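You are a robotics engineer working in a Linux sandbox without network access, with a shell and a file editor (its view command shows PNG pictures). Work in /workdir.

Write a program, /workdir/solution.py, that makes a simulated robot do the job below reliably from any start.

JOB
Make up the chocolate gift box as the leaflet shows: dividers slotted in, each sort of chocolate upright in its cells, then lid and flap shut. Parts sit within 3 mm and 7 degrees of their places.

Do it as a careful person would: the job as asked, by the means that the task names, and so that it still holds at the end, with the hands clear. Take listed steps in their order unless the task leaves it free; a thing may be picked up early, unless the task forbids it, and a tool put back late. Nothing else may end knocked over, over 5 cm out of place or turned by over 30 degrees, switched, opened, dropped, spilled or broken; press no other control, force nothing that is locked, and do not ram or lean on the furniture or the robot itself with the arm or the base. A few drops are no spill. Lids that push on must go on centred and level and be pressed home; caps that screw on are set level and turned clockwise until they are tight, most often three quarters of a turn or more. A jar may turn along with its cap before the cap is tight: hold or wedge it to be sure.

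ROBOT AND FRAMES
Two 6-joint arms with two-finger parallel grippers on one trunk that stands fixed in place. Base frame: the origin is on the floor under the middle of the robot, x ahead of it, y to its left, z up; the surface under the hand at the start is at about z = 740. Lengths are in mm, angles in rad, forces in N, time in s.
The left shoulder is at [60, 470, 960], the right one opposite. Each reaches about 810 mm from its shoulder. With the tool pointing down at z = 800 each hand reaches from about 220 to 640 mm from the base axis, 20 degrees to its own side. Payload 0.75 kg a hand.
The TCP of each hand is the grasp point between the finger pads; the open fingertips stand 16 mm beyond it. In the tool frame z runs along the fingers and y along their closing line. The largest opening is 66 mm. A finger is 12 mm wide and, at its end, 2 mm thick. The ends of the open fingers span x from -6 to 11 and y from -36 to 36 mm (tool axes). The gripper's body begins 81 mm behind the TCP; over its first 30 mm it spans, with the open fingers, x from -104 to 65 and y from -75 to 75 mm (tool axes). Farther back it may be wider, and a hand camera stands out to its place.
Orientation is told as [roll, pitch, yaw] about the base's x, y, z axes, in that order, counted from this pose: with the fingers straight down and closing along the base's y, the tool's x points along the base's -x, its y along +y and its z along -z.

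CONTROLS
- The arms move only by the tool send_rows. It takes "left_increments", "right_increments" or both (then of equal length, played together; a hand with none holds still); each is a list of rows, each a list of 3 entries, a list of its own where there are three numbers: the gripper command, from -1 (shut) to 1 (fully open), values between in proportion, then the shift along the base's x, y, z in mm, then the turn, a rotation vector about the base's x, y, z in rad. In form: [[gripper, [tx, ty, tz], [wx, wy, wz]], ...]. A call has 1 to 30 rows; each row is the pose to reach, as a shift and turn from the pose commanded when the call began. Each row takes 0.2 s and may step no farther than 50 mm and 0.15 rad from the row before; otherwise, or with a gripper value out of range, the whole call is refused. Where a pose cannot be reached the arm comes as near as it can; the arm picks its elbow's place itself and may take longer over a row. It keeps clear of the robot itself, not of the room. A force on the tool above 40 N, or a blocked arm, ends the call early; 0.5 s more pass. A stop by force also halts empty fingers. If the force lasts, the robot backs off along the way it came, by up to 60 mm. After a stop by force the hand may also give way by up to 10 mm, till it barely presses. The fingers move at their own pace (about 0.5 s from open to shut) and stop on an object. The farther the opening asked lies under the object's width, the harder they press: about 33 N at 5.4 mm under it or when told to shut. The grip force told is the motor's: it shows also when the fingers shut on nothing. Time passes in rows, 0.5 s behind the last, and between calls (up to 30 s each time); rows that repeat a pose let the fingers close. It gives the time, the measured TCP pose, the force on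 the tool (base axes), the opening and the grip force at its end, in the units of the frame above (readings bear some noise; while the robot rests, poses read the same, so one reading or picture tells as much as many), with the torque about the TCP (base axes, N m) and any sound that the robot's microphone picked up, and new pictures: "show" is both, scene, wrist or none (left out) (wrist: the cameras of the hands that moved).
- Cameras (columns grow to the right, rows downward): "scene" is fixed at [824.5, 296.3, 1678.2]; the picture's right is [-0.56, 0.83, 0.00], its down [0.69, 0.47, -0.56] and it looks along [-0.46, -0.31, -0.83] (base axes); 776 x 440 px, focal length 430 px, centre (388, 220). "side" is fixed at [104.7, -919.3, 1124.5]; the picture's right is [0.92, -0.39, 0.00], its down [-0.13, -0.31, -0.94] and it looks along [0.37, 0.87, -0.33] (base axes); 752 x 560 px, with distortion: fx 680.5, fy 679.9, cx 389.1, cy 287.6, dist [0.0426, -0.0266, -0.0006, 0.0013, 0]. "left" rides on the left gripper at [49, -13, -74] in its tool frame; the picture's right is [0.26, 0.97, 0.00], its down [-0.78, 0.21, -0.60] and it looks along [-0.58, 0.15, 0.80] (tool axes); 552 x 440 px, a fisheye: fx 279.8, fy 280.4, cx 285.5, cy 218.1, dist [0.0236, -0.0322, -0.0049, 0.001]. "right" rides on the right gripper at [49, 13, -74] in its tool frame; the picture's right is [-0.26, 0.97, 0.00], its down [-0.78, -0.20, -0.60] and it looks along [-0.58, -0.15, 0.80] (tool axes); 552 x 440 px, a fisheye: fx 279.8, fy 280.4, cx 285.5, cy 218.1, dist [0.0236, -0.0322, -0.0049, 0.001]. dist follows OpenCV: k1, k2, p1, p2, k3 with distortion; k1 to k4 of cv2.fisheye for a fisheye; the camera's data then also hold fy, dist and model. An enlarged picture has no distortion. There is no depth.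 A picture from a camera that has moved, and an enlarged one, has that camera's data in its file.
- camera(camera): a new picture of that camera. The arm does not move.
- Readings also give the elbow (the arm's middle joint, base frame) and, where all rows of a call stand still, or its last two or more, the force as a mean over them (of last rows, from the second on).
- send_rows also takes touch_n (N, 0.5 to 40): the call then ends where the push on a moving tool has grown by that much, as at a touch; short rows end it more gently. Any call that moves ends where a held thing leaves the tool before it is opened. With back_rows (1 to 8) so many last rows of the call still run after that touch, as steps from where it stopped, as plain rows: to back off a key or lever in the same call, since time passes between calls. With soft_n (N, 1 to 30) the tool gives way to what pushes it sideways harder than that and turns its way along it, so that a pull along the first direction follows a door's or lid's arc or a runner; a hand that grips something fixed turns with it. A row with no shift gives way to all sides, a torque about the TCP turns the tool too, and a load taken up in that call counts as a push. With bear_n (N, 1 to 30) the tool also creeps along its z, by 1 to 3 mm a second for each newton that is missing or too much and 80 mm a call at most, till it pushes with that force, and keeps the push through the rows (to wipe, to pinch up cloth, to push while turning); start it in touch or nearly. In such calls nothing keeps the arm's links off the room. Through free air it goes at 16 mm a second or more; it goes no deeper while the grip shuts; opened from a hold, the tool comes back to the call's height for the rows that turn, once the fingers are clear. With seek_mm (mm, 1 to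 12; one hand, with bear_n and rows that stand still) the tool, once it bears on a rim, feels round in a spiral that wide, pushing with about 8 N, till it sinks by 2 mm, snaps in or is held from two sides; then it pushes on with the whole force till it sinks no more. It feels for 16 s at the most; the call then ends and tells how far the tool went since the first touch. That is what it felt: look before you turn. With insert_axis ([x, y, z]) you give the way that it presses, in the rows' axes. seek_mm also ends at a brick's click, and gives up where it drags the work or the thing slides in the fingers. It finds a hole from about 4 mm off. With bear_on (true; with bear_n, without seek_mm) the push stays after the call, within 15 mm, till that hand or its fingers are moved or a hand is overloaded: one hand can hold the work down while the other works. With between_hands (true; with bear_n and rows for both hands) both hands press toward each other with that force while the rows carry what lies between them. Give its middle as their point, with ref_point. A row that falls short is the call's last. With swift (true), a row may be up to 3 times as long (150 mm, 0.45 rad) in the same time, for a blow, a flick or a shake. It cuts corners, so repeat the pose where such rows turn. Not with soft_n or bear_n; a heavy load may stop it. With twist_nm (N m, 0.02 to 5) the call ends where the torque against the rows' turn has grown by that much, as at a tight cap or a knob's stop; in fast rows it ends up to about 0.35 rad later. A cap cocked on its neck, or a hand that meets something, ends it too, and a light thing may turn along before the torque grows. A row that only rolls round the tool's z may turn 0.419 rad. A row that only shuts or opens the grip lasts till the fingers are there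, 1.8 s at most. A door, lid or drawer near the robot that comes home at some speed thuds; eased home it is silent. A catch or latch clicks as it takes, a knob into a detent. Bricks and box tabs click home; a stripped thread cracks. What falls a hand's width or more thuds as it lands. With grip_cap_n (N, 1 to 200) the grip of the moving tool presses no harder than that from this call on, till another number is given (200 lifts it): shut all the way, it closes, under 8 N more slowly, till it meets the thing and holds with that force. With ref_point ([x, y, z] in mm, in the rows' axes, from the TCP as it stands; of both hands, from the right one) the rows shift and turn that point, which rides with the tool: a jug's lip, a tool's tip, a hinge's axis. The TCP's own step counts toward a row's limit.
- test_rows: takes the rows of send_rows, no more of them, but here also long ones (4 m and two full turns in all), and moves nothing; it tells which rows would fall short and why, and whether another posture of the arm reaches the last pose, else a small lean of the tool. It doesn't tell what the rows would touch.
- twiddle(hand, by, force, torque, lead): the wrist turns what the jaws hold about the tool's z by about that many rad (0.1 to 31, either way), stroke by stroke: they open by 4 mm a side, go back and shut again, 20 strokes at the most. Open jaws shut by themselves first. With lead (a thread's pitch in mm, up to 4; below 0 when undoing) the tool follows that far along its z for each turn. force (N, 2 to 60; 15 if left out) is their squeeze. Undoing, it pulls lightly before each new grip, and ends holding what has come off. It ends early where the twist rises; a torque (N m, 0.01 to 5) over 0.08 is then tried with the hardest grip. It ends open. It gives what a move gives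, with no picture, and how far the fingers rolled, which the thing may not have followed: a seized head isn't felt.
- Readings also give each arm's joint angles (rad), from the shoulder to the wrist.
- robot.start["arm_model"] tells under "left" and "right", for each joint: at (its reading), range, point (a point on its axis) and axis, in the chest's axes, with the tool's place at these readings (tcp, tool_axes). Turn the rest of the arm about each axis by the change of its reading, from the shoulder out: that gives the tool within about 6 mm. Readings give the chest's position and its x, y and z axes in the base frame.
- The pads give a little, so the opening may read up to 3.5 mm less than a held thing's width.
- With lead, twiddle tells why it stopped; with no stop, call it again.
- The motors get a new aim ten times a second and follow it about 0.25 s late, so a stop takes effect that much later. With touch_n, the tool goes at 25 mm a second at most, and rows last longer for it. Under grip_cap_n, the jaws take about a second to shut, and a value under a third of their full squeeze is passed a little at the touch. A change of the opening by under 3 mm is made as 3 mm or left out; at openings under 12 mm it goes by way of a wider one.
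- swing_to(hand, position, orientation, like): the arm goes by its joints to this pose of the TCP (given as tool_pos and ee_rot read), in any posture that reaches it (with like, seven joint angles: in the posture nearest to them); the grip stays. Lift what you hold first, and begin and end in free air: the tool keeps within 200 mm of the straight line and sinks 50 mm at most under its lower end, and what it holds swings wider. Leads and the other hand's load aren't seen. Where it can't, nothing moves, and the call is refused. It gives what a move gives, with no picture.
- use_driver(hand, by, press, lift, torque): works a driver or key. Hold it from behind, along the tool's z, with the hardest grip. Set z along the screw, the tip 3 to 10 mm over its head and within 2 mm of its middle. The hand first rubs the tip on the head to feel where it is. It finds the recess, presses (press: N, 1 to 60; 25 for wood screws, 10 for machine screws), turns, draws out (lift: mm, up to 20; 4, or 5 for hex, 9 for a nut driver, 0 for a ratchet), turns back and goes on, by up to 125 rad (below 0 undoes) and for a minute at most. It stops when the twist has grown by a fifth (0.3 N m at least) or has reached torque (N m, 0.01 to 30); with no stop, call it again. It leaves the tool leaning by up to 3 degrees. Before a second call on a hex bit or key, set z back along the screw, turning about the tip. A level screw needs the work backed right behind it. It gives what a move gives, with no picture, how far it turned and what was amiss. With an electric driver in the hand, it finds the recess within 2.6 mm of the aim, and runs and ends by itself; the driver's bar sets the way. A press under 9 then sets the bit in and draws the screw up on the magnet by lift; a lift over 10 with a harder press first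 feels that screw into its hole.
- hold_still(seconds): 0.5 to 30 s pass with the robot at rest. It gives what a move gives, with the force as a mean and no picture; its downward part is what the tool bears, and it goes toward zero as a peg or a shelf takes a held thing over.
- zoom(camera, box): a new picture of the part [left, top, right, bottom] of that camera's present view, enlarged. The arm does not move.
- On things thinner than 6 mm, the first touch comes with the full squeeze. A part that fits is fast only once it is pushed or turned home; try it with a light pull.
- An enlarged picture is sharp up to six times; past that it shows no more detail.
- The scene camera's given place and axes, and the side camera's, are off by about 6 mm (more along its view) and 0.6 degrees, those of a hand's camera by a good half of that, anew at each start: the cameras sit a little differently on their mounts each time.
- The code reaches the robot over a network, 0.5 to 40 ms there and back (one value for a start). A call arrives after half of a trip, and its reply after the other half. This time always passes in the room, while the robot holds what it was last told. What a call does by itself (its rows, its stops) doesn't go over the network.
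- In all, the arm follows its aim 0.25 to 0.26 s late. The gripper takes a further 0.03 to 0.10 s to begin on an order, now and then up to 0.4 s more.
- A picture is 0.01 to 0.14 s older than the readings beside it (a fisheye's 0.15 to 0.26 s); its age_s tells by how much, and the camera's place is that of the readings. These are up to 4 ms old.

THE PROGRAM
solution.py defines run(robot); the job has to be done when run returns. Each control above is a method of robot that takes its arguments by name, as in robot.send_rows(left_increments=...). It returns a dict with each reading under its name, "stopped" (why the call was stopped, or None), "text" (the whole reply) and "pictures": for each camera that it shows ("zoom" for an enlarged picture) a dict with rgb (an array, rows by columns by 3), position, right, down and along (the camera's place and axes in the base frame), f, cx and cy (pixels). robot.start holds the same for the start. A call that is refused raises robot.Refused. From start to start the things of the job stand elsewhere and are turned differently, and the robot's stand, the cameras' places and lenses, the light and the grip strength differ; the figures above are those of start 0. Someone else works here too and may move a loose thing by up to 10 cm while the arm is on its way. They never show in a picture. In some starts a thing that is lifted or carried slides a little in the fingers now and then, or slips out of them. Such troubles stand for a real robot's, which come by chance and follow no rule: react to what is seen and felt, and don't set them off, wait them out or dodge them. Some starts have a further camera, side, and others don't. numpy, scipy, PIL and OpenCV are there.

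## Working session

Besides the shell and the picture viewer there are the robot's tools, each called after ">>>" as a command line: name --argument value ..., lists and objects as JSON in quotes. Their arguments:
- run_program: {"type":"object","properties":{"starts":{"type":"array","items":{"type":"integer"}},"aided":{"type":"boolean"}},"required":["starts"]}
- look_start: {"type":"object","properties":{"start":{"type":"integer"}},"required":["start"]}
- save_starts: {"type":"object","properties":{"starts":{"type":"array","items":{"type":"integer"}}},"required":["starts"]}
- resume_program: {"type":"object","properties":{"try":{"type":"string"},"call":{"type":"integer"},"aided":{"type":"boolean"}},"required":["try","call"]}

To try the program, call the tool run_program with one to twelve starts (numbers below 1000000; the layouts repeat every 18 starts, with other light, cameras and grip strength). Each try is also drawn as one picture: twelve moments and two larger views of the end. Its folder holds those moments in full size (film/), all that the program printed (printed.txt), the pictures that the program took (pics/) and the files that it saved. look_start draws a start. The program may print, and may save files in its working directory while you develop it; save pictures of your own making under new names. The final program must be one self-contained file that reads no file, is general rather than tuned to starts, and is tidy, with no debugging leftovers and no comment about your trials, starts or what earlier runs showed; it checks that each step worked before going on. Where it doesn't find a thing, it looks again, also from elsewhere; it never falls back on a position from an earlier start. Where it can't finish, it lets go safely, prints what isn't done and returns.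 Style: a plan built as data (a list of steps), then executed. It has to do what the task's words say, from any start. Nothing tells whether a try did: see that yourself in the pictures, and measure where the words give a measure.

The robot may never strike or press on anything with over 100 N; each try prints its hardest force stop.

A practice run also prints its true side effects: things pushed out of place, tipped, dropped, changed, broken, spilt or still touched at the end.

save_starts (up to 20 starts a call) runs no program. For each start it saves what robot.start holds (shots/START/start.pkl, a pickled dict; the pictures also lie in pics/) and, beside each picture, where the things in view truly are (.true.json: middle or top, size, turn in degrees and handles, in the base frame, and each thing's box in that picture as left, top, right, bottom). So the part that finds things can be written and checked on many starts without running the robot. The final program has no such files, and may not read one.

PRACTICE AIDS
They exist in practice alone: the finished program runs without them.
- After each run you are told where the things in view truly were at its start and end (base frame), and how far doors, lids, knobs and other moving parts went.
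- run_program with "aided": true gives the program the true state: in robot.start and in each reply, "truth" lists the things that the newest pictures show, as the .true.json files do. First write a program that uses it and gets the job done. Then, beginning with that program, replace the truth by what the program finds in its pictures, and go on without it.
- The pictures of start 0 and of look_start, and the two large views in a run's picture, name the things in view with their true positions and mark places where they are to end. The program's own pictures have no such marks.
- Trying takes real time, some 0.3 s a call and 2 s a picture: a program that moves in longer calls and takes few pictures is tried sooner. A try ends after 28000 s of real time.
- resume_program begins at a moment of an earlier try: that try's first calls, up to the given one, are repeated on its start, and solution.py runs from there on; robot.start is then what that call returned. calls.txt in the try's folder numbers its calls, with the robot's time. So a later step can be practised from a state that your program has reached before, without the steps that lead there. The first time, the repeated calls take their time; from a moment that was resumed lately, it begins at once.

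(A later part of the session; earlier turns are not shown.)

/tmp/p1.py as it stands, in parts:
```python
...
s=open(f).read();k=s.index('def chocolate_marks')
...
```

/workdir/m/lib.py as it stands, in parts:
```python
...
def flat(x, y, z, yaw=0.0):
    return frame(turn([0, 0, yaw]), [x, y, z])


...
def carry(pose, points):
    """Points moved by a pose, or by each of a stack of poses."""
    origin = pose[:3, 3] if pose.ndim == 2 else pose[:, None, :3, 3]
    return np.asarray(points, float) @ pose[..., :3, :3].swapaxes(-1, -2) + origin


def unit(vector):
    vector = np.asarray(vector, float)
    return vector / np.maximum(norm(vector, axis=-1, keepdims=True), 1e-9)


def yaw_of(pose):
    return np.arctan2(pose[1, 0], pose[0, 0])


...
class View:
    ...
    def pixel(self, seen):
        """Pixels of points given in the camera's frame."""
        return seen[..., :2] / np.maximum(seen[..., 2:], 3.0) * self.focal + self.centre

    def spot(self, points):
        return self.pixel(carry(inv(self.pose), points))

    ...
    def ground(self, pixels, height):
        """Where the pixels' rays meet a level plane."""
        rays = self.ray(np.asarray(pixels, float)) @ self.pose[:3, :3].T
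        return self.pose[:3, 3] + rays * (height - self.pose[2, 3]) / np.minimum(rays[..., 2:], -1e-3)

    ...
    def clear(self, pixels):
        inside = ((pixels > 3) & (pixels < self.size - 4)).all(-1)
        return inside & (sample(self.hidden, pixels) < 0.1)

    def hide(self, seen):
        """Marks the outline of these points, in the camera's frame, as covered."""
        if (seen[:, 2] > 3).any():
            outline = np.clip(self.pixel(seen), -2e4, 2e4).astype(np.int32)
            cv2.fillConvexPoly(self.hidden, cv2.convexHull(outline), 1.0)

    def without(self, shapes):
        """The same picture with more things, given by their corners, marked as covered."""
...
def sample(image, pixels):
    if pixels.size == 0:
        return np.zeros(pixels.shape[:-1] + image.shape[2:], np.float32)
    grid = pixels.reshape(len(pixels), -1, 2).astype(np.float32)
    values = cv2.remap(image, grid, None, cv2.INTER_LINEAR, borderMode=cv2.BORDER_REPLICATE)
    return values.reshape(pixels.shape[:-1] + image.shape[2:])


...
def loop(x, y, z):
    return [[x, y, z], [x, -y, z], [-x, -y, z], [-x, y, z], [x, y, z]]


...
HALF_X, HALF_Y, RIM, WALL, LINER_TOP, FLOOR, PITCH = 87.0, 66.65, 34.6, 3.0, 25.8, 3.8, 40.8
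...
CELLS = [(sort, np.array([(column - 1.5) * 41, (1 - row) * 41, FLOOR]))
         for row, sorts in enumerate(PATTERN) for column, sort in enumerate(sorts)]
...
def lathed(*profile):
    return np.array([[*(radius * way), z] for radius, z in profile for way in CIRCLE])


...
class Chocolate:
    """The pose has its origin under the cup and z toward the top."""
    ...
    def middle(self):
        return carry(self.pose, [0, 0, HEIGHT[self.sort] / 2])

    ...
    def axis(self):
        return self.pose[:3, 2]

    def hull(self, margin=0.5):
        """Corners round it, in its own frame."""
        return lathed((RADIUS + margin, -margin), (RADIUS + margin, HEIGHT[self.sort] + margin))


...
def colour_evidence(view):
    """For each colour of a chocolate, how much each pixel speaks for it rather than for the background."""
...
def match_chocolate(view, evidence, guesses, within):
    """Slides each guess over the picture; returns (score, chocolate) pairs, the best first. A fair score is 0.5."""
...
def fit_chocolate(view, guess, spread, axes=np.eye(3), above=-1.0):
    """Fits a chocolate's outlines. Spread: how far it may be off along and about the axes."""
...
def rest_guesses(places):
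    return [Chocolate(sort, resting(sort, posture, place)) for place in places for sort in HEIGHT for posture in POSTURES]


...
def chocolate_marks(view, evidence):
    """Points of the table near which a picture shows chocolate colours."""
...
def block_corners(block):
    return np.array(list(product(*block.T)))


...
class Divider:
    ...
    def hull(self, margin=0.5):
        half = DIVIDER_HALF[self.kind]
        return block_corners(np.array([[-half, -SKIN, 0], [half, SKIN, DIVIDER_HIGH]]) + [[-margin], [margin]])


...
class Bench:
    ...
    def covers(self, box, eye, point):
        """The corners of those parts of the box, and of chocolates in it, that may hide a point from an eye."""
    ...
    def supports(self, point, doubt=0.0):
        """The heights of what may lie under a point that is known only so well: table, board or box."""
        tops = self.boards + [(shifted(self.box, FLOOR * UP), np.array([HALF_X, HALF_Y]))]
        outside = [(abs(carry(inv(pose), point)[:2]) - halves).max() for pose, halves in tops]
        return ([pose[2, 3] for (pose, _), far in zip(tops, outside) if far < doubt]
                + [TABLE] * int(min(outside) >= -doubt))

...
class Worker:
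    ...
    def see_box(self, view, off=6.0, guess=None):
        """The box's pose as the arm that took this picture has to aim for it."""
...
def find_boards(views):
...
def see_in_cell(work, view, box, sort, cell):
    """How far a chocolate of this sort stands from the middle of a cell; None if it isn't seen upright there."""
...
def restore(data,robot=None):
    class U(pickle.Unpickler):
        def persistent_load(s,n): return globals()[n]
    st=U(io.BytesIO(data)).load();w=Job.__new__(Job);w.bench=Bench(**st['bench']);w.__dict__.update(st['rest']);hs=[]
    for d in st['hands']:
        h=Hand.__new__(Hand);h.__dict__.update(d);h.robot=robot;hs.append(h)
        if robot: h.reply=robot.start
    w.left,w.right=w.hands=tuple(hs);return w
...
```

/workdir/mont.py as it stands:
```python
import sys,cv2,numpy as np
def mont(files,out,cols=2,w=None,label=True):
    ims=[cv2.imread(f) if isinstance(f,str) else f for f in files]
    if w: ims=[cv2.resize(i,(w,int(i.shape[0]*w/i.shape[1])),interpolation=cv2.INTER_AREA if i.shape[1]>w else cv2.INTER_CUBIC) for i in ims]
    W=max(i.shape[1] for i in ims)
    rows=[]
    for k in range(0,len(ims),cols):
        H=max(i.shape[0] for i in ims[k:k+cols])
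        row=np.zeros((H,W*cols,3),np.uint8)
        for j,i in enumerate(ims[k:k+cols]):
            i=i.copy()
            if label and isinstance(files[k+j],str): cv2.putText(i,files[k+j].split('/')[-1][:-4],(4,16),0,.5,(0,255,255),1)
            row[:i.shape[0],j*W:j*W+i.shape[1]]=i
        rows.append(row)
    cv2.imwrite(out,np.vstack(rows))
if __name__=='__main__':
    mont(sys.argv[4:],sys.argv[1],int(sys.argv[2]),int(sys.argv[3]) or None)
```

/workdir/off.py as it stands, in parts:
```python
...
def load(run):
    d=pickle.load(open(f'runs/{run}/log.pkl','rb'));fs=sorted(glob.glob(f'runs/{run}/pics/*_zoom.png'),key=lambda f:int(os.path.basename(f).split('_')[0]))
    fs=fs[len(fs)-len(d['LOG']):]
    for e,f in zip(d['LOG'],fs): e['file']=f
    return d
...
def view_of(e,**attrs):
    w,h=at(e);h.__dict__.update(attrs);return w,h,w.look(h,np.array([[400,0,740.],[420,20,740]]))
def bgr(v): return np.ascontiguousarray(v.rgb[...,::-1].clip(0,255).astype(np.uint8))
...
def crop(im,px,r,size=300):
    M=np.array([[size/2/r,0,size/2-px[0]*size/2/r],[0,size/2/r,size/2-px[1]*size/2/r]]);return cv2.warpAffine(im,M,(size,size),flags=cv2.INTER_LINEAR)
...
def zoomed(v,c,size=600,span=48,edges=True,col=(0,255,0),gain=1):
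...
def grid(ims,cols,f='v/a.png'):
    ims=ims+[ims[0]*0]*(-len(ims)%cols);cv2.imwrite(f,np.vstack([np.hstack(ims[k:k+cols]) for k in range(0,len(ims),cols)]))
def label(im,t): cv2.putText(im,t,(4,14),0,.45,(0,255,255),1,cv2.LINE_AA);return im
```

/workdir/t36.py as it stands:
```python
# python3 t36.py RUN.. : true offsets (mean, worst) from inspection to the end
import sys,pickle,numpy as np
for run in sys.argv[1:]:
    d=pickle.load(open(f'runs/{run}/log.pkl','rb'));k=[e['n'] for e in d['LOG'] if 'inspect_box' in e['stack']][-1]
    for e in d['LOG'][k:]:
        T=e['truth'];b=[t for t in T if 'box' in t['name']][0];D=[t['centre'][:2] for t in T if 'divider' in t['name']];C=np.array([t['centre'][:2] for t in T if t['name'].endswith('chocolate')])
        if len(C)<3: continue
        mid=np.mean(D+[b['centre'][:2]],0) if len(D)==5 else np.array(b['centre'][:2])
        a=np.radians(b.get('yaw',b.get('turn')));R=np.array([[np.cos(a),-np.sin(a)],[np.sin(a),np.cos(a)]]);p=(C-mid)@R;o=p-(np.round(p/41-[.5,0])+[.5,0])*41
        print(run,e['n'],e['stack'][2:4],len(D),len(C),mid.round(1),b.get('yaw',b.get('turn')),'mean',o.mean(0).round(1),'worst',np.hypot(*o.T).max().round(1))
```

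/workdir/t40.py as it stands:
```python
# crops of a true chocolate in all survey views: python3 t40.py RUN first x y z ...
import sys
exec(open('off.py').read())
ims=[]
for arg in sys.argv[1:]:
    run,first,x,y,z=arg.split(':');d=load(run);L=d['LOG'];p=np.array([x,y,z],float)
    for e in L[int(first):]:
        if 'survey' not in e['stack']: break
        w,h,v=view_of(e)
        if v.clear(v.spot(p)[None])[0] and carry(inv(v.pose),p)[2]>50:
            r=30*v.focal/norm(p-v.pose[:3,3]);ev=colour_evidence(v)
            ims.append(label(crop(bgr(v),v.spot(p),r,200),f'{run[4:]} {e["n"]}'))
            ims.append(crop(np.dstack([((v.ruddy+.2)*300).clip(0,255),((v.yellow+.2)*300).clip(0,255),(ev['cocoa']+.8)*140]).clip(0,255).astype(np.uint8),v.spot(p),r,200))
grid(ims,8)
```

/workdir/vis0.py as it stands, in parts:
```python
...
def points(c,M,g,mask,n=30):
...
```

```bash
cd /workdir && sed -i "s/d=pickle.load(open(f'runs\/{run}\/log.pkl','rb'));k=\[e\['n'\] for e in d\['LOG'\] if 'inspect_box' in e\['stack'\]\]\[-1\]/d=pickle.load(open(f'runs\/{run}\/log.pkl','rb'));k=([e['n'] for e in d['LOG'] if 'inspect_box' in e['stack']] or [9999])[-1]/" t36.py; python3 t36.py 033_start{46,47} | grep flap; grep -v "settle \|grip \|share\|miss \[" runs/033_start37/dbg.txt | sed -n '/== choc6/,/== choc12/p' | sed "s/np.float64//g; s/\['pack.*\] call/call/" | cut -c1-170
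```

```text
033_start46 197 ['begin_stroke', 'shut_flap'] 5 10 [336.   16.5] -30.0 mean [-0.1  0.4] worst 1.8
033_start46 198 ['see_lid', 'shut_flap'] 5 10 [336.   17.3] -30.0 mean [0.3 0. ] worst 1.5
033_start47 203 ['begin_stroke', 'shut_flap'] 5 10 [332.8  47.7] -40.0 mean [-0.4 -0.1] worst 1.6
033_start47 204 ['see_lid', 'shut_flap'] 5 10 [335.  51.] -40.0 mean [-0.3 -0.4] worst 1.5
== choc6 call 378 pic 110 t 681.1 real 673 cpu 33
!! Trouble("the nut chocolate isn't where it was") call 380 pic 111
   placed 0 foil [-0.1  0.9] 0.99 1.22 [('star', [331.0, 79.0, 756.0], 0)]
   placed 1 star [-0.1 -0.4] 0.76 0.68 [('star', [331.0, 79.0, 756.0], 0), ('nut ', [368.0, 64.0, 756.0], 0)]
   placed 2 nut [-0.4 -0.3] 0.81 1.12 [('star', [407.0, 48.0, 756.0], 0), ('nut ', [368.0, 64.0, 756.0], 0)]
   placed 3 star [ 1.1 -0.1] 0.75 0.74 [('star', [407.0, 48.0, 756.0], 0)]
   placed 5 foil [-0.2  0.1] 0.82 1.04 [('foil', [315.0, 42.0, 757.0], 0), ('foil', [353.0, 26.0, 757.0], 0)]
   placed 6 foil [ 0.1 -0.1] 0.98 1.02 [('foil', [353.0, 26.0, 757.0], 0)]
   see foil [ 297.  -341.7  753.6] [0. 0. 1.] 14.353166019879154 1.8 ('right', (0.0), 44)
   hold [ 1.5 -0.   0.2] [ 0.  -0.2] 1.0 1
   hold [ 0.1 -0.   0.1] [-0.2 -0.6] 0.97 1
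   cell [-0.1 -0.1  5.9 -0.1  0.   0. ] 26.1 yaw 135
   placed 11 foil [-2.4 -2. ] 0.97 1.06 [('foil', [371.0, -32.0, 757.0], 0)]
   placed 11 foil [-0.6 -6. ] 0.43 0.65 [('foil', [373.0, -31.0, 757.0], 0)]
!! Trouble("the foil chocolate doesn't stand in its cell") call 445 pic 129
   placed 0 foil [-0.8  1.8] 0.98 1.21 [('star', [326.0, 75.0, 756.0], 0)]
   placed 1 star [-0.5 -0. ] 0.81 0.7 [('star', [326.0, 75.0, 756.0], 0), ('nut ', [364.0, 61.0, 756.0], 0)]
   placed 2 nut [-0.5  0.2] 0.81 1.09 [('star', [404.0, 46.0, 756.0], 0), ('nut ', [364.0, 61.0, 756.0], 0)]
   placed 3 star [ 1.1 -0.2] 0.74 0.75 [('star', [404.0, 46.0, 756.0], 0)]
   placed 5 foil [-1.4  0.3] 0.9 1.0 [('foil', [311.0, 37.0, 757.0], 0), ('foil', [350.0, 22.0, 757.0], 0)]
   placed 6 foil [-0.5 -0.2] 0.98 1.0 [('foil', [350.0, 22.0, 757.0], 0)]
   stray 11 foil [ 0.1  0.1 -1. ] [ 1.5 -1.3 16.6]
   placed 0 foil [-0.9  1.8] 0.98 1.2 [('star', [326.0, 75.0, 756.0], 0)]
   placed 1 star [-0.4 -0.1] 0.72 0.72 [('star', [326.0, 75.0, 756.0], 0), ('nut ', [364.0, 61.0, 756.0], 0)]
   placed 2 nut [-0.4  0.1] 0.83 1.12 [('star', [404.0, 46.0, 756.0], 0), ('nut ', [364.0, 61.0, 756.0], 0)]
   placed 3 star [ 1.  -0.4] 0.79 0.74 [('star', [404.0, 46.0, 756.0], 0)]
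   placed 5 foil [-1.4  0.1] 0.93 0.94 [('foil', [311.0, 37.0, 757.0], 0), ('foil', [350.0, 22.0, 757.0], 0)]
   placed 6 foil [-0.5  0.1] 0.98 0.93 [('foil', [350.0, 22.0, 757.0], 0)]
   stray 11 foil [ 0.1  0.1 -1. ] [ 2.3 -1.5 15.2]
   see nut [ 252.8 -337.8  752.1] [-0.  0.  1.] 0.13559967160722408 2.3 ('right', (7.0), 44)
   hold [-1.2  0.1 -0.1] [7.5 7.8] 1.0 1
   hold [-0.4  0.   0.2] [7.8 8.8] 0.9 1
   cell [-0.8  0.6  3.4  0.3  0.3 -0. ] 26.4 yaw -45
   placed 4 nut [-0.6  1.1] 0.94 0.81 [('foil', [311.0, 37.0, 757.0], 0), ('nut ', [274.0, 52.0, 756.0], 0)]
== choc7 call 530 pic 157 t 1027.3 real 971 cpu 54
   see star [ 510.7 -341.9  752.6] [0. 0. 1.] 17.58919752059603 1.8 ('right', (0.0), 44)
   hold [-1.2  0.1 -1.6] [ 0. -0.] 1.0 1
   hold [ 0.3  0.1 -0.5] [-0.  -0.1] 0.96 1
   cell [ 0.1 -0.4  7.2 -0.1  0.   0. ] 25.2 yaw -135
   placed 8 star [-0.4 -0.4] 0.94 0.64 [('star', [259.0, 13.0, 756.0], 0)]
== choc8 call 552 pic 161 t 1071.0 real 1016 cpu 56
   placed 0 foil [-0.7  1.8] 1.0 1.22 [('star', [326.0, 75.0, 756.0], 0)]
   placed 1 star [-0.5  0. ] 0.8 0.68 [('star', [326.0, 75.0, 756.0], 0), ('nut ', [364.0, 61.0, 756.0], 0)]
   placed 2 nut [-0.5  0.2] 0.81 1.15 [('star', [404.0, 46.0, 756.0], 0), ('nut ', [364.0, 61.0, 756.0], 0)]
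   placed 3 star [ 0.9 -0.2] 0.76 0.74 [('star', [404.0, 46.0, 756.0], 0)]
   placed 4 nut [-0.8  1.4] 0.98 1.12 [('foil', [311.0, 37.0, 757.0], 0), ('nut ', [274.0, 52.0, 756.0], 0)]
   placed 5 foil [-1.5  0.7] 0.88 1.0 [('foil', [311.0, 37.0, 757.0], 0), ('foil', [350.0, 22.0, 757.0], 0)]
   placed 6 foil [-0.6 -0.1] 1.0 0.99 [('foil', [350.0, 22.0, 757.0], 0)]
   placed 8 star [-0.6  0.2] 0.99 0.63 [('star', [259.0, 13.0, 756.0], 0)]
   stray 11 foil [ 0.1  0.1 -1. ] [ 1.7 -1.2 16.5]
   see nut [ 272.8 -167.4  753.8] [-1.  0.  0.] 0.42065639389898024 14.3 ('right', (98.0), 44)
   hold [-0.5  0.1 -0.6] [ 97.5 100.3] 1.0 1
!! Trouble("the nut chocolate isn't where it was") call 599 pic 176
   placed 0 foil [-0.9  1.7] 0.97 1.2 [('star', [326.0, 75.0, 756.0], 0)]
   placed 1 star [-0.5 -0. ] 0.78 0.73 [('star', [326.0, 75.0, 756.0], 0), ('nut ', [364.0, 61.0, 756.0], 0)]
   placed 2 nut [-0.4  0.1] 0.82 1.14 [('star', [404.0, 46.0, 756.0], 0), ('nut ', [364.0, 61.0, 756.0], 0)]
   placed 3 star [ 1.  -0.3] 0.78 0.74 [('star', [404.0, 46.0, 756.0], 0)]
   placed 4 nut [-0.8  1.3] 0.97 1.15 [('foil', [311.0, 37.0, 757.0], 0), ('nut ', [274.0, 52.0, 756.0], 0)]
   placed 5 foil [-1.4  0.5] 0.93 0.98 [('foil', [311.0, 37.0, 757.0], 0), ('foil', [350.0, 22.0, 757.0], 0)]
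   placed 6 foil [-0.5 -0.2] 0.97 0.93 [('foil', [350.0, 22.0, 757.0], 0)]
   placed 8 star [-0.5  0.1] 1.0 0.68 [('star', [259.0, 13.0, 756.0], 0)]
   stray 11 foil [ 0.1  0.1 -1. ] [ 1.6 -1.4 16.6]
   see star [382.2 -80.8 753. ] [-0. -0. -1.] 2.548841517080291 16.5 ('right', (135.0), 44)
   hold [1.2 0.1 0.1] [135.  136.7] 1.0 1
!! Trouble("the star chocolate isn't where it was") call 645 pic 191
   placed 0 foil [-1.   1.7] 0.95 1.19 [('star', [326.0, 75.0, 756.0], 0)]
   placed 1 star [-0.6 -0.1] 0.8 0.71 [('star', [326.0, 75.0, 756.0], 0), ('nut ', [364.0, 61.0, 756.0], 0)]
   placed 2 nut [-0.4  0.1] 0.83 1.12 [('star', [404.0, 46.0, 756.0], 0), ('nut ', [364.0, 61.0, 756.0], 0)]
   placed 3 star [ 1.  -0.3] 0.83 0.76 [('star', [404.0, 46.0, 756.0], 0)]
   placed 4 nut [-0.9  1.3] 0.97 1.11 [('foil', [311.0, 38.0, 757.0], 0), ('nut ', [274.0, 52.0, 756.0], 0)]
   placed 5 foil [-1.4  0.1] 0.93 0.96 [('foil', [311.0, 38.0, 757.0], 0), ('foil', [350.0, 23.0, 757.0], 0)]
   placed 6 foil [-0.5  0. ] 0.99 0.94 [('foil', [350.0, 23.0, 757.0], 0)]
   placed 8 star [-0.5  0. ] 1.0 0.68 [('star', [259.0, 13.0, 756.0], 0)]
   stray 11 foil [ 0.1  0.  -1. ] [ 1.5 -1.5 16.9]
   see star [ 318.2 -207.3  754.7] [ 0.  -1.  -0.1] 12.626666583922884 9.7 ('right', (-52.0), 44)
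   hold [ 0.3 -0.1  1.6] [-52.5 -54.3] 1.0 1
   see star [ 342.5 -137.1  752.6] [-0.  0.  1.] 16.45193686472112 1.7 ('right', (0.0), 44)
   hold [-1.2  0.  -0.1] [0. 0.] 1.0 1
   hold [ 0.2 -0.1 -0.4] [0.  0.1] 0.97 1
   cell [-0.6 -0.1  4.9 -0.1  0.1  0. ] 24.6 yaw -135
   placed 10 star [ 0.4 -0.2] 0.99 0.63 []
== choc9 call 716 pic 209 t 1460.0 real 1336 cpu 81
!! Trouble("the nut chocolate isn't where it was") call 720 pic 210
   placed 0 foil [-0.7  1.8] 0.98 1.23 [('star', [326.0, 75.0, 756.0], 0)]
   placed 1 star [-0.5 -0. ] 0.73 0.68 [('star', [326.0, 75.0, 756.0], 0), ('nut ', [364.0, 61.0, 756.0], 0)]
   placed 2 nut [-0.5  0.1] 0.83 1.14 [('star', [404.0, 46.0, 756.0], 0), ('nut ', [364.0, 61.0, 756.0], 0)]
   placed 3 star [ 1.  -0.2] 0.77 0.73 [('star', [404.0, 46.0, 756.0], 0)]
   placed 4 nut [-0.8  1.3] 0.98 1.12 [('foil', [311.0, 38.0, 757.0], 0), ('nut ', [274.0, 52.0, 756.0], 0)]
   placed 5 foil [-1.5  0.7] 0.91 1.01 [('foil', [311.0, 38.0, 757.0], 0), ('foil', [350.0, 23.0, 757.0], 0)]
   placed 6 foil [-0.6  0. ] 1.0 1.02 [('foil', [350.0, 23.0, 757.0], 0)]
   placed 8 star [-0.5  0.1] 1.0 0.64 [('star', [259.0, 13.0, 756.0], 0)]
   placed 10 star [-0.  -0.3] 1.0 0.59 [('foil', [374.0, -31.0, 757.0], 0)]
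   stray 11 foil [ 0.2  0.1 -1. ] [ 1.5 -1.2 16.9]
   see nut [ 434.6 -384.6  753.5] [-0.1 -1.  -0. ] 4.113615094744091 9.9 ('right', (45.0), 44)
   see nut [ 435.4 -381.3  753.7] [-0.1 -1.   0. ] 3.1564079944083687 9.4 ('right', (45.0), 44)
   hold [0.4 0.1 0.2] [45.  44.2] 1.0 1
   see nut [ 419.4 -360.9  752. ] [0. 0. 1.] 16.633356842638705 1.8 ('right', (-7.0), 44)
   hold [-0.8 -0.1  0.1] [-7.5 -7.3] 1.0 1
   hold [ 0.1 -0.1  0.3] [-7.3 -7.7] 0.94 1
   cell [-0.  -0.5  4.8  0.1  0.2 -0.3] 26.1 yaw 45
   placed 7 nut [ 0.2 -0.9] 0.98 1.11 [('nut ', [388.0, 7.0, 756.0], 0)]
== choc10 call 787 pic 229 t 1633.3 real 1474 cpu 92
   placed 0 foil [-1.   1.8] 0.94 1.2 [('star', [326.0, 75.0, 756.0], 0)]
   placed 1 star [-0.5 -0.1] 0.79 0.72 [('star', [326.0, 75.0, 756.0], 0), ('nut ', [364.0, 61.0, 756.0], 0)]
   placed 2 nut [-0.5  0.1] 0.83 1.1 [('star', [404.0, 46.0, 756.0], 0), ('nut ', [364.0, 61.0, 756.0], 0)]
   placed 3 star [ 1.  -0.3] 0.75 0.73 [('star', [404.0, 46.0, 756.0], 0)]
   placed 4 nut [-0.8  1.3] 1.0 1.08 [('foil', [311.0, 37.0, 757.0], 0), ('nut ', [274.0, 52.0, 756.0], 0)]
   placed 5 foil [-1.4  0.4] 0.9 0.98 [('foil', [311.0, 37.0, 757.0], 0), ('foil', [350.0, 22.0, 757.0], 0)]
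   placed 6 foil [-0.5 -0.2] 0.95 0.96 [('nut ', [388.0, 7.0, 756.0], 0), ('foil', [350.0, 22.0, 757.0], 0)]
   placed 7 nut [ 0.1 -0.9] 0.99 1.03 [('nut ', [388.0, 7.0, 756.0], 0)]
   placed 8 star [-0.5  0.1] 0.96 0.69 [('star', [259.0, 13.0, 756.0], 0)]
   placed 10 star [-0.  -0.3] 0.98 0.61 [('foil', [374.0, -31.0, 757.0], 0)]
   stray 11 foil [-0.  0.  1.] [-1.4 -0.9  3.1]
== choc11 call 816 pic 241 t 1707.9 real 1524 cpu 95
   see nut [ 390.2 -263.6  753.6] [-0.1 -1.  -0. ] 13.93250181355279 9.5 ('right', (-45.0), 44)
   hold [0.1 0.3 0.5] [-45.  -47.7] 1.0 1
   see nut [ 381.  -200.1  752.3] [-0. -0.  1.] 15.340643764337187 1.7 ('right', (0.0), 44)
   hold [3.8 0.  1.5] [ 0. -2.] 1.0 1
   hold [ 0.3 -0.1 -0.3] [-2.  -2.2] 0.99 1
   cell [ 0.2 -0.5  5.  -0.1 -0.1 -0.3] 26.1 yaw 90
   placed 9 nut [0.7 0.4] 0.99 1.09 [('nut ', [299.0, -2.0, 756.0], 0)]
== choc12 call 858 pic 247 t 1790.5 real 1590 cpu 100
```

```bash
cd /workdir && python3 t38.py 033_start{37,40,43,44} | cut -c1-330
```

```text
033_start37 11 12 / 12 6s missed [('foil', [469.0, -172.0, 768.0], 0), ('star', [324.0, -105.0, 767.0], 0)] 
033_start37 112 5 / 6 3s missed [] 
033_start37 130 5 / 6 3s missed [] 
033_start37 142 4 / 6 2s missed [] 
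033_start37 162 2 / 4 2s missed [] 
033_start37 177 3 / 4 2s missed [('nut ', [390.0, -253.0, 769.0], 90)] 
033_start37 192 4 / 4 2s missed [] 
033_start37 211 2 / 3 2s missed [] 
033_start37 230 1 / 1 1s missed [] 
033_start40 11 13 / 12 8s missed [('foil', [614.0, -243.0, 768.0], 0)] [(7, 'foil', array([ 576., -378.,  754.])), (9, 'star', array([ 604., -131.,  768.])), (10, 'nut', array([635., -77., 752.])), (11, 'foil', array([ 631., -222.,  754.]))]
033_start40 111 8 / 8 5s missed [('nut ', [618.0, -92.0, 767.0], 0), ('foil', [614.0, -243.0, 768.0], 0)] 
033_start40 156 1 / 1 2s missed [('nut ', [618.0, -92.0, 767.0], 0)] 
033_start40 169 2 / 1 1s missed [] [(1, 'nut', array([658., -73., 754.]))]
033_start40 181 1 / 1 2s missed [] 
033_start40 193 1 / 1 1s missed [] 
033_start43 11 10 / 12 6s missed [('star', [366.0, -371.0, 767.0], 0), ('star', [488.0, -63.0, 752.0], 180)] 
033_start43 140 1 / 2 2s missed [('star', [366.0, -371.0, 767.0], 0)] 
033_start43 160 0 / 1 1s missed [('star', [366.0, -371.0, 767.0], 0)] 
033_start43 172 1 / 1 2s missed [] 
033_start43 204 0 / 0 1s missed [] 
033_start43 228 0 / 0 1s missed [] 
033_start43 252 0 / 0 1s missed [] 
033_start44 11 12 / 12 8s missed [('nut ', [558.0, -77.0, 767.0], 0)] 
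033_start44 131 2 / 2 3s missed [] 
033_start44 150 1 / 1 2s missed [] 
033_start44 163 1 / 1 2s missed [] 
033_start44 176 2 / 1 2s missed [] [(1, 'star', array([399., -39., 768.]))]
033_start44 189 1 / 1 1s missed [] 
```

```bash
cd /workdir && cat > t44.py <<'E'
# plan mosaics of the first survey with boards
import sys
exec(open('off.py').read())
ims=[]
def survey_views(d,first=None):
    L=d['LOG'];first=first or next(e['n'] for e in L if 'survey' in e['stack']);views=[]
    for e in L[first:]:
        if 'survey' not in e['stack']: break
        w,h,v=view_of(e)
        v.hide(carry(inv(v.pose) @ w.bench.box, block_corners(np.array([[-93, -73, 0], [93, 73, RIM]]))));views.append(v)
    return w,views
def is_wood(view): return (view.yellow > np.maximum(0.16, view.ruddy + 0.04)) & (abs(view.ruddy - 0.25) < 0.15) & (view.light > 0.45)
if __name__=='__main__':
  for run in sys.argv[1:]:
    d=load(run);w,views=survey_views(d)
    x, y = np.meshgrid(np.arange(205, 800, 2.), np.arange(-640, 680, 2.));points = np.stack([x, y, np.full_like(x, 755)], -1)
    im=np.zeros(x.shape+(3,),np.uint8);wood=np.zeros(x.shape,bool);nearest=np.full(x.shape,560.)
    for view in views:
        seen = carry(inv(view.pose), points.reshape(-1, 3)).reshape(points.shape)
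        pixels, far = view.pixel(seen), norm(seen, axis=-1) ** 1.5 / np.sqrt(view.pose[2, 3] - 755)
        better = view.clear(pixels) & (seen[..., 2] > 50) & (far < nearest)
        im[better]=sample(bgr(view),pixels)[better];nearest[better]=far[better];wood[better]=sample(is_wood(view).astype(np.float32),pixels)[better]>.5
    im2=im.copy();im2[wood]=(255,0,255)
    for pose,(a,b) in find_boards(views):
        P=(carry(pose,loop(a,b,0))[:,:2]-[205,-640])/2;cv2.polylines(im2,[P.astype(np.int32)],True,(0,255,0),1);print(run,pose[:2,3].round(),round(np.degrees(yaw_of(pose))),a,b)
    ims+=[label(im,run),im2]
  grid(ims,6)
E
python3 t44.py 033_start{37,40,43,44,46,47}
```

```text
033_start37 [302. -95.] 86 4.0 4.0
033_start37 [420. 323.] 2 112.0 138.0
033_start40 [ 509. -193.] 0 114.0 138.0
033_start40 [481. 397.] 74 136.0 112.0
033_start43 [ 464. -265.] 88 136.0 114.0
033_start43 [468. 300.] 24 112.0 136.0
033_start44 [ 451. -170.] 0 114.0 138.0
033_start44 [443. 439.] 6 114.0 136.0
033_start46 [ 443. -277.] 88 134.0 116.0
033_start46 [453. 343.] 0 114.0 132.0
033_start47 [ 452. -218.] 2 114.0 136.0
033_start47 [460. 354.] 86 138.0 112.0
```

View /workdir/v/a.png

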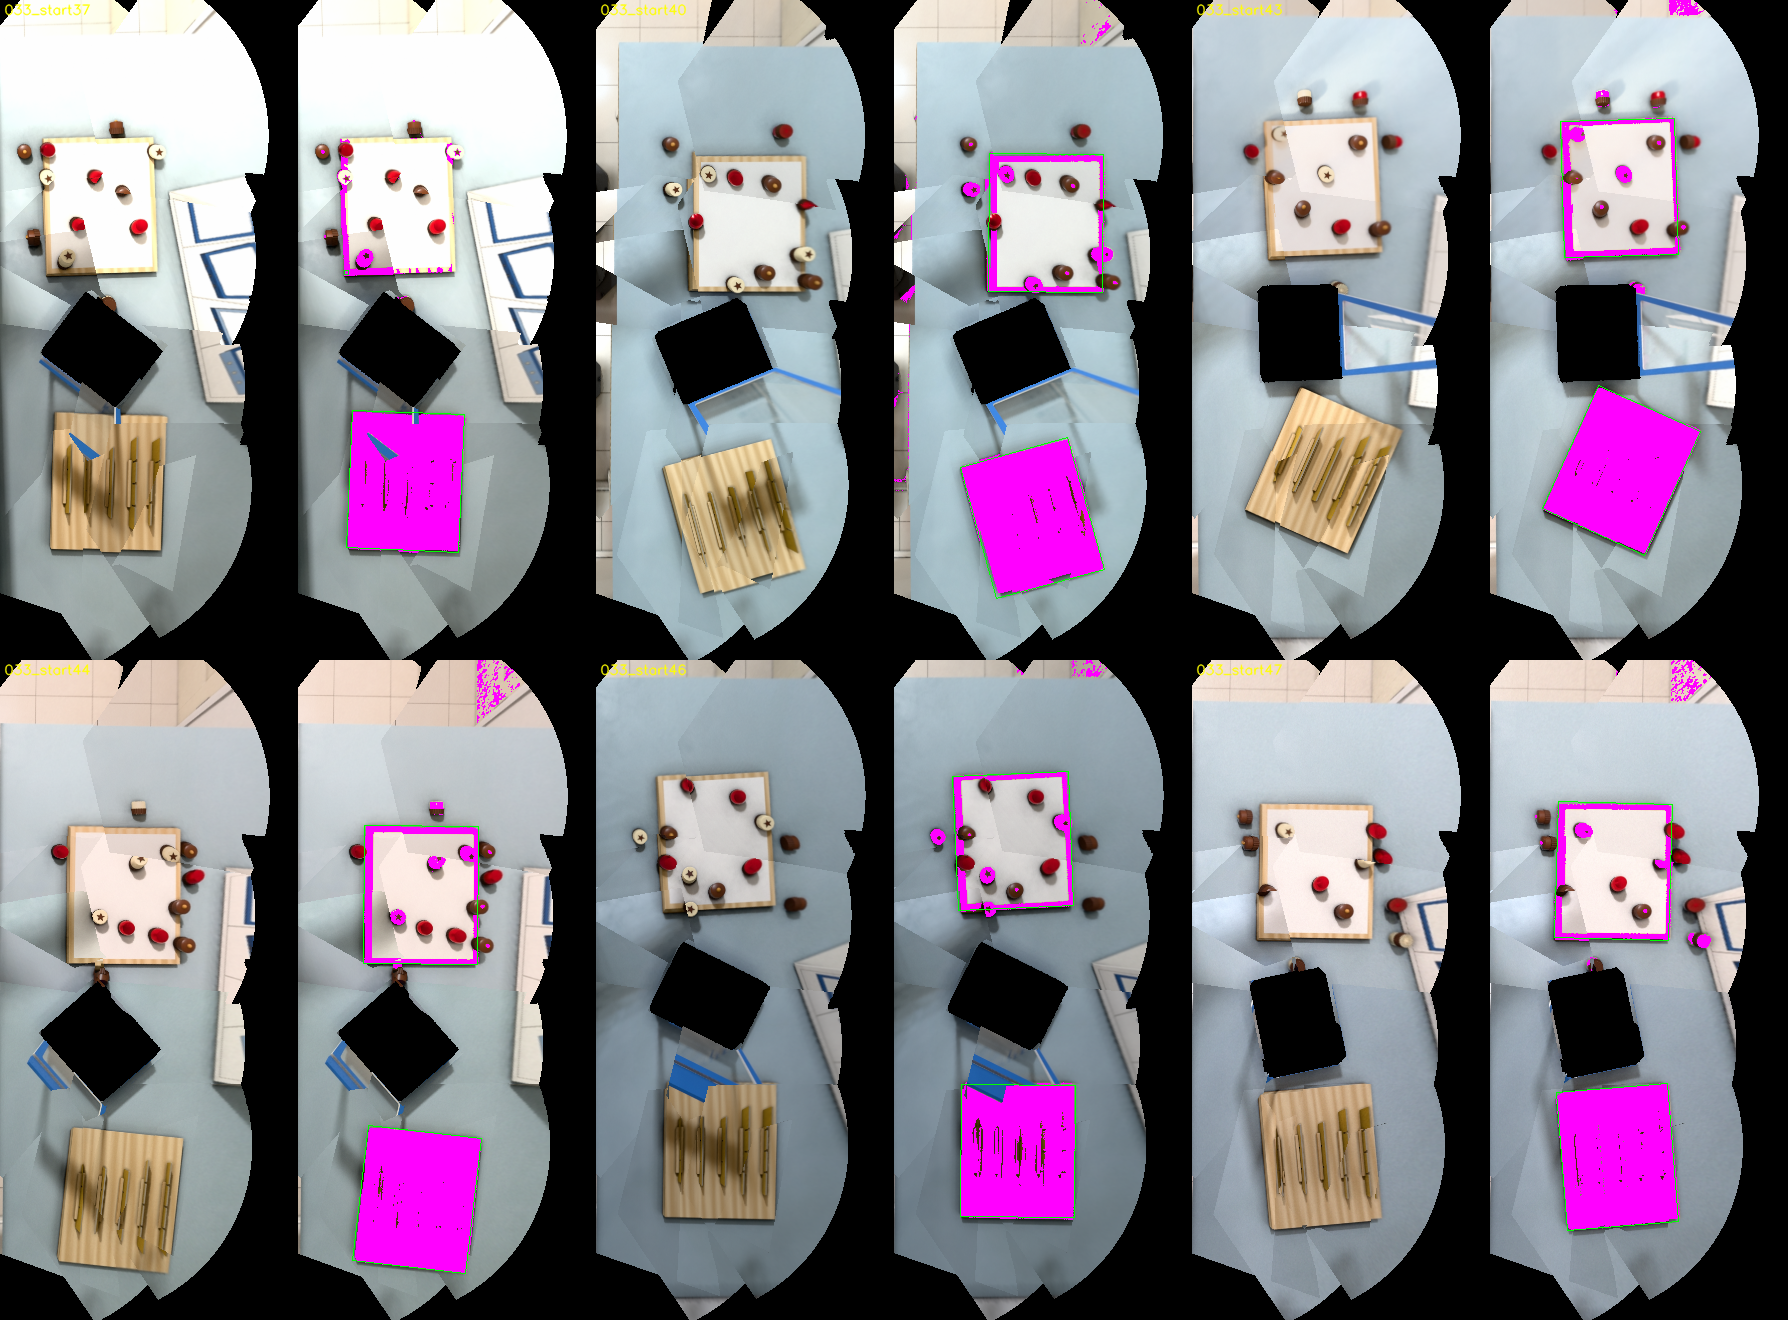

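```bash
cd /workdir && cat > t45.py <<'E'
import sys
exec(open('off.py').read())
for run in sys.argv[1:]:
    d=load(run);print(run)
    for k,v in d['CK'].items():
        if k in('survey','near','div4') or k.startswith('fail'):
            w=restore(v[1]);b=w.bench
            print('  ',k,v[0],b.box[:2,3].round(),round(np.degrees(yaw_of(b.box))),[(c.sort,*c.middle.round().astype(int).tolist(),round(c.axis[2])) for c in b.chocolates if c.middle[1]>-100 or len(b.chocolates)<3])
E
python3 t45.py 033_start44 033_start40; python3 -c "
import pickle;s=pickle.load(open('shots/0/start.pkl','rb'));print(s['arm_model']['right']['range'])"; sed -n 1,45p runs/033_start44/dbg.txt | cut -c1-150
```

```text
033_start44
   survey 53 [402. 124.] 49 [('foil', 512, -91, 768, 1), ('nut', 575, -71, 752, 1), ('star', 412, -15, 754, 0)]
   near 72 [332.  76.] -30 [('foil', 512, -91, 768, 1), ('nut', 575, -71, 752, 1), ('star', 412, -15, 754, 0)]
   div4 263 [331.  75.] -29 [('foil', 512, -91, 768, 1), ('nut', 575, -71, 752, 1), ('star', 412, -15, 754, 0)]
   fail20 492 [337.  75.] -29 [('star', 482, -347, 754, 0), ('nut', 407, -5, 754, 0)]
   fail22 562 [335.  72.] -29 [('nut', 408, -5, 754, 0)]
   fail23 596 [336.  76.] -29 [('nut', 408, -4, 754, 0)]
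   fail24 629 [336.  76.] -29 [('nut', 407, -5, 754, 0)]
   fail25 658 [336.  76.] -29 [('star', 399, -39, 768, -1)]
   fail26 691 [336.  76.] -29 [('nut', 407, -4, 754, 0)]
033_start40
   survey 54 [436.  64.] -23 [('star', 475, -75, 768, 1), ('nut', 534, -98, 767, 1), ('nut', 635, -77, 752, 1)]
   near 70 [332.  47.] -39 [('star', 475, -75, 768, 1), ('nut', 534, -98, 767, 1), ('nut', 635, -77, 752, 1)]
   div4 254 [332.  48.] -39 [('star', 475, -75, 768, 1), ('nut', 534, -98, 767, 1), ('nut', 635, -77, 752, 1)]
   fail14 342 [338.  51.] -40 [('nut', 615, -74, 752, -1)]
   fail22 550 [336.  50.] -40 [('nut', 623, -73, 753, -1)]
   fail23 583 [336.  49.] -40 [('nut', 635, -76, 752, 1)]
   fail24 611 [337.  49.] -40 [('nut', 685, -77, 752, -1)]
   fail25 637 [337.  49.] -40 [('nut', 677, -75, 752, -1)]
   fail26 664 [336.  49.] -40 [('nut', 680, -80, 754, 0)]
[[-3.05433, 3.05433], [-1.81514, 1.22173], [0.0, 0.0], [0.03491, 3.10669], [-3.05433, 3.05433], [-1.8326, 2.19911], [-3.05433, 3.05433]]
== fing call 6 pic 2 t 10.4 real 8 cpu 1
== find call 9 pic 3 t 17.7 real 14 cpu 1
== cal call 29 pic 11 t 65.5 real 52 cpu 2
== survey call 53 pic 22 t 121.4 real 110 cpu 12
2 ['s', 'l', 'l', 's', 's'] 12 [402.3 124.3] 49
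      grip left 26.0 26.0 0.2 [304.  481.9 945.1] call 56
      settle left 2 [1.2 0.6 4. ] call 60
      settle left 1 [0.9 1.1 7.8] call 61
      grip left 0.0 6.4 28.7 [455.1 188.  779. ] call 62
      settle left 3 [1.9 1.7 4.5] call 67
      grip left 22.0 22.4 0.0 [406.2  39.3 776.4] call 68
== near call 72 pic 24 t 176.5 real 149 cpu 12
2 ['s', 'l', 'l', 's', 's'] 12 [331.9  75.9] -30
      grip right 66.0 66.0 0.1 [ 301.1 -478.   938.2] call 73
      settle left 1 [0.6 1.7 6.7] call 79
      settle left 2 [0.6 0.6 2.9] call 81
      grip left 0.0 2.0 19.2 [486.1 439.2 784.9] call 82
   share 0.93 1
   miss [ 1.8  6.6  0.1 49.3] [ -0.7  -0.1  28.3  -1.1  -0.1 178.8] 2.0
      settle left 3 [1.  1.3 6.8] call 91
   share 0.92 1
   miss [ 0.8  0.4  0.  33.8] [ -0.7  -0.1  28.2  -1.1  -0.1 178.8] 2.0
      settle left 5 [1.4 1.8 5.7] call 98
   share 0.92 1
   miss [ 0.3 -0.2 -0.  25.4] [ -0.7  -0.1  28.2  -1.1  -0.  178.8] 2.0
      settle left 0 [0.4 0.1 0.8] call 101
   share 0.85 1
   miss [ 0.3 -0.3 -0.  13.7] [ -0.7  -0.   28.2  -1.   -0.  178.8] 2.0
   share 0.9 1
   miss [ 0.5 -0.1  0.1 -0.1] [ -0.7  -0.   28.3  -1.   -0.  178.8] 2.0
      grip left 12.0 11.9 0.0 [344.7 100.1 773.3] call 108
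== div0 call 109 pic 36 t 230.9 real 212 cpu 13
      grip right 66.0 66.0 0.0 [361.  -78.5 843.8] call 110
      settle left 1 [0.7 0.6 5. ] call 117
      settle left 2 [0.6 0.2 4.4] call 119
      grip left 0.0 2.0 18.6 [527.8 443.1 784.2] call 120
   share 0.86 1
   miss [-1.7  1.2  0.5 53.2] [ -1.1   0.   27.6  -1.5   0.1 178.8] 2.0
      settle left 3 [0.8 0.7 5.7] call 129
   share 0.89 1
   miss [ 0.7 -0.6  0.2 34.8] [ -1.1   0.   27.6  -1.6   0.2 178.8] 2.0
      settle left 5 [1.2 0.3 6.4] call 136
   share 0.9 1
   miss [-1.   0.4 -0.5 29.9] [ -1.7   0.1  27.5  -4.9   0.2 178.9] 2.0
      settle left 2 [0.2 0.1 3.8] call 142
```

```bash
cd /workdir && python3 t40.py 033_start43:11:366:-371:767 033_start43:140:366:-371:767 033_start43:160:366:-371:767; cat > t46.py <<'E'
import sys
exec(open('off.py').read())
run,first,x,y,z=sys.argv[1].split(':');d=load(run);L=d['LOG'];p=np.array([x,y,z],float)
for e in L[int(first):]:
    if 'survey' not in e['stack']: break
    w,h,view=view_of(e);bench=w.bench
    if not bench.boards: bench.boards=restore(d['CK']['survey'][1]).bench.boards
    evidence=colour_evidence(view)
    for mark in chocolate_marks(view, evidence):
        if norm((mark-p)[:2])>35: continue
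        places = [np.r_[view.ground(view.spot(mark), top + 14)[:2], top] for top in bench.supports(mark, 6)]
        score, each = match_chocolate(view, evidence, rest_guesses(places), 12)[0]
        sight = each.middle - view.pose[:3, 3]
        whole = view.clear(view.spot(carry(each.pose, each.hull()))).mean()
        around = sample(view.light, view.spot(lathed((25, 0)) + places[0]))
        print(e['n'],mark,each.sort,each.middle,each.axis,'score %.2f whole %.2f around %.2f sight %.2f share %.2f'%(score,whole,np.median(around),unit(sight)[2],fit_chocolate(view, each, [3, 3, 3, 0.03, 0.03, 0.2])[1]))
E
python3 t46.py 033_start43:11:366:-371:767;python3 t46.py 033_start43:140:366:-371:767; grep -v "share\|miss \[" runs/033_start43/dbg.txt | sed -n '/== choc12/,$p' | sed "s/np.float64//g; s/\[('.*//" | grep -v "placed [0-9]* \(foil\|nut\)" | cut -c1-230 | awk 'NR<50 || /!!/'
```

```text
14 [ 366. -360.  760.] star [ 361.2 -345.4  767.5] [0. 0. 1.] score 0.41 whole 1.00 around 0.92 sight -0.79 share 0.34
14 [ 369. -360.  760.] star [ 361.5 -346.6  767.5] [0. 0. 1.] score 0.40 whole 1.00 around 0.92 sight -0.79 share 0.33
21 [ 369. -360.  760.] star [ 364.1 -360.3  768.5] [-0.4  0.9  0. ] score 0.49 whole 1.00 around 0.82 sight -0.47 share 0.63
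141 [ 375. -369.  760.] star [ 387.3 -357.8  767.5] [0. 0. 1.] score 0.37 whole 0.96 around 0.93 sight -0.99 share 0.21
150 [ 363. -357.  760.] star [ 357.5 -358.9  768.5] [-0.4  0.9  0. ] score 0.52 whole 1.00 around 0.94 sight -0.44 share 0.71
== choc12 call 684 pic 187 t 1353.1 real 1280 cpu 71
   placed 1 star [0.  2.5] 0.7 0.67 
   placed 3 star [1.7 4. ] 0.74 0.71 []
   placed 8 star [ 0.7 -0.8] 0.95 0.56 
   placed 10 star [0.6 0.3] 0.96 0.54 
      settle right 1 [0.6 0.9 1.7] call 692
      settle right 5 [0.4 0.2 2.9] call 697
      grip right 24.0 26.2 6.0 [284.1  68.5 781.5] call 698
      grip right 29.8 30.2 0.0 [284.1  68.7 781.8] call 699
      settle right 2 [0.5 0.9 1.7] call 706
      settle right 4 [0.5 0.  5.6] call 710
      grip right 24.0 26.2 5.6 [287.4  72.9 781.8] call 711
      grip right 29.8 30.0 0.1 [287.6  73.4 781.9] call 712
   placed 1 star [-0.4  2.1] 0.96 0.58 
      settle right 4 [1.9 0.7 8.7] call 724
      settle right 5 [0.8 0.4 4.6] call 729
      grip right 24.0 25.2 0.0 [324.4  55.3 782. ] call 730
      grip right 28.8 29.2 0.1 [323.5  54.8 781.9] call 731
   placed 1 star [1.5 0.4] 0.87 0.71 
      settle right 3 [0.3 1.1 2.5] call 741
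      settle right 1 [0.3 0.7 1.7] call 742
      grip right 24.0 26.4 3.1 [362.5  38.2 783.5] call 743
      grip right 30.0 30.4 0.0 [362.8  37.5 783.5] call 744
      settle left 3 [0.6 0.3 5. ] call 755
      settle left 7 [1.7 2.2 8.1] call 762
      grip left 24.0 25.6 4.5 [364.2  36.2 782.6] call 763
      grip left 29.2 28.6 0.0 [364.5  35.7 782.3] call 764
      settle left 4 [1.6 1.3 2.7] call 773
      settle left 6 [0.3 1.1 2.7] call 779
      grip left 24.0 26.2 6.1 [365.9  36.3 779. ] call 780
      grip left 29.8 30.2 0.0 [366.1  36.2 779.2] call 781
!! Trouble('the right hand finds no place to look from') ['inspect_box', 'viewpoint'] call 784 pic 203
   placed 1 star [0.5 0.1] 0.68 0.6 
   placed 3 star [1.  3.6] 0.79 0.7 []
   placed 8 star [ 0.4 -2.4] 0.95 0.6 
   placed 10 star [ 0.6 -0.4] 0.98 0.46 
   placed 1 star [0.4 0.1] 0.69 0.6 
   placed 3 star [1.  3.5] 0.78 0.71 []
   placed 8 star [ 0.4 -2.5] 0.98 0.65 
   placed 10 star [ 0.6 -0.6] 0.98 0.52 
   placed 3 star [0.8 3.9] 0.95 0.63 []
      settle right 4 [ 2.7  3.4 12.4] call 823
      settle right 5 [0.5 0.4 3.1] call 828
      grip right 24.0 24.6 2.0 [402.6  19.  780. ] call 829
      grip right 28.2 27.6 0.0 [402.7  19.1 780. ] call 830
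   placed 3 star [2.8 1.2] 0.87 0.67 []
      settle right 2 [0.6 0.1 6.6] call 838
      settle right 2 [0.6 0.5 5.7] call 840
      grip right 24.0 23.2 25.7 [400.4  20.1 785.5] call 842
!! Trouble("the star chocolate can't be centred") ['inspect_box', 'settle_cell'] call 895 pic 227
!! Trouble("the star chocolate can't be centred") ['inspect_box', 'settle_cell'] call 1016 pic 251
!! Trouble('the right arm stopped: out of reach') ['inspect_box', 'travel', 'travel', 'follow', 'follow', 'play'] call 1068 pic 267
!! Trouble('the left arm stopped: out of reach') ['take_stock', 'free_hands', 'park', 'travel', 'travel', 'follow', 'follow', 'play'] call 1069 pic 267
```

View /workdir/v/a.png

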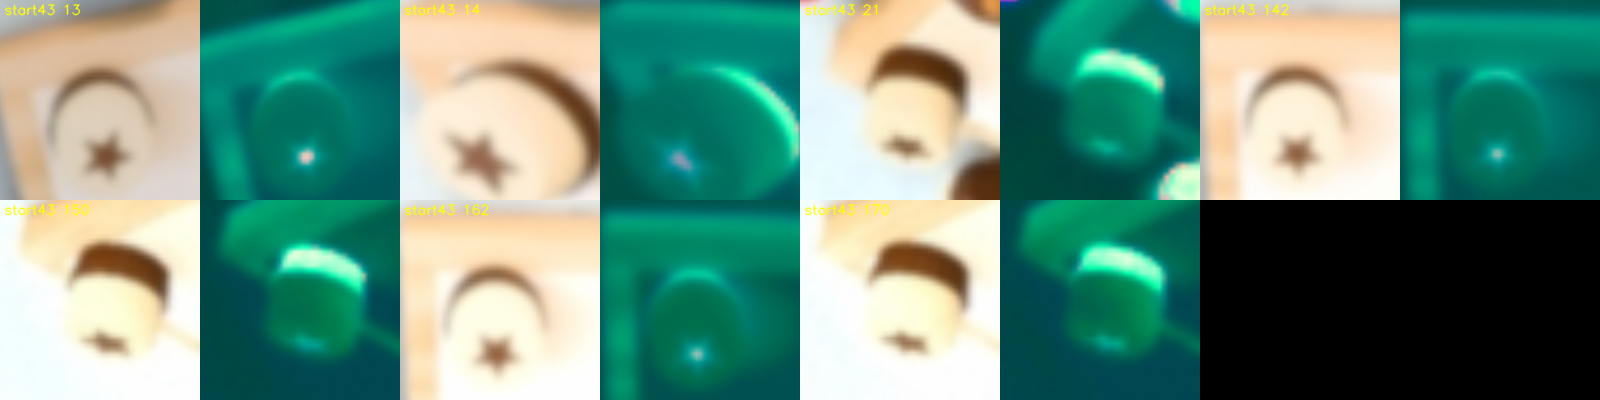

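```bash
cd /workdir && cat > t47.py <<'E'
# python3 t47.py RUN cell n.. : in-cell fits
import sys
exec(open('off.py').read())
d=load(sys.argv[1]);L=d['LOG'];ims=[]
for a in sys.argv[2:]:
    n,cell=map(int,a.split(':'));w,h,v=view_of(L[n]);sort,place=CELLS[cell]
    wanted=Chocolate(sort,w.bench.box@flat(*place));box=w.see_box(v.without([carry(wanted.pose,wanted.hull(4))]))
    TXT.clear();truth_near=lambda *a:'';o=see_in_cell(w,v,box,sort,cell);print(n,h.name,TXT[-1])
    c=Chocolate(sort,box@flat(*place+np.r_[o if o is not None else [0,0],0]));v2=v.without(w.bench.covers(box,v.pose[:3,3],c.middle))
    r=30*v.focal/norm(c.middle-v.pose[:3,3])
    ims+=[label(crop(bgr(v),v.spot(c.middle),r,380),a),zoomed(v2,c,380,span=60)]
grid(ims,4)
E
python3 - <<'E'
import pickle
L=pickle.load(open('/workdir/runs/033_start43/log.pkl','rb'))['LOG']
print([(e['n'],e['hand'][0],e['stack'][2][:5]) for e in L[187:228] if 'survey' not in e['stack']])
E
python3 t47.py 033_start43 187:1 187:3 194:3 196:3 198:3 200:3 202:3 203:3
```

```text
[(187, 'r', 'look_'), (188, 'r', 'check'), (189, 'r', 'pinch'), (190, 'r', 'check'), (191, 'r', 'pinch'), (192, 'r', 'check'), (193, 'r', 'check'), (194, 'r', 'pinch'), (195, 'r', 'check'), (196, 'r', 'check'), (197, 'r', 'pinch'), (198, 'r', 'check'), (199, 'l', 'pinch'), (200, 'l', 'check'), (201, 'l', 'pinch'), (202, 'l', 'check'), (203, 'r', 'look_'), (215, 'r', 'look_'), (216, 'r', 'check'), (217, 'r', 'pinch'), (218, 'r', 'check'), (219, 'r', 'pinch'), (220, 'r', 'check'), (221, 'r', 'pinch'), (222, 'r', 'check'), (223, 'l', 'pinch'), (224, 'l', 'check'), (225, 'l', 'pinch'), (226, 'l', 'check'), (227, 'r', 'look_')]
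187 right    placed 1 star [0.1 2.5] 0.67 0.67 
187 right    placed 3 star [1.6 4. ] 0.74 0.71 
194 right    placed 3 star [ 9.2 -1.1] 0.0 0.0 
196 right    placed 3 star [1.5 3.9] 0.89 0.47 
198 right    placed 3 star [1.5 4. ] 0.88 0.61 
200 left    placed 3 star [1.2 3.3] 0.95 0.46 
202 left    placed 3 star [1.1 3.4] 0.9 0.61 
203 right    placed 3 star [1.  3.6] 0.79 0.7 
```

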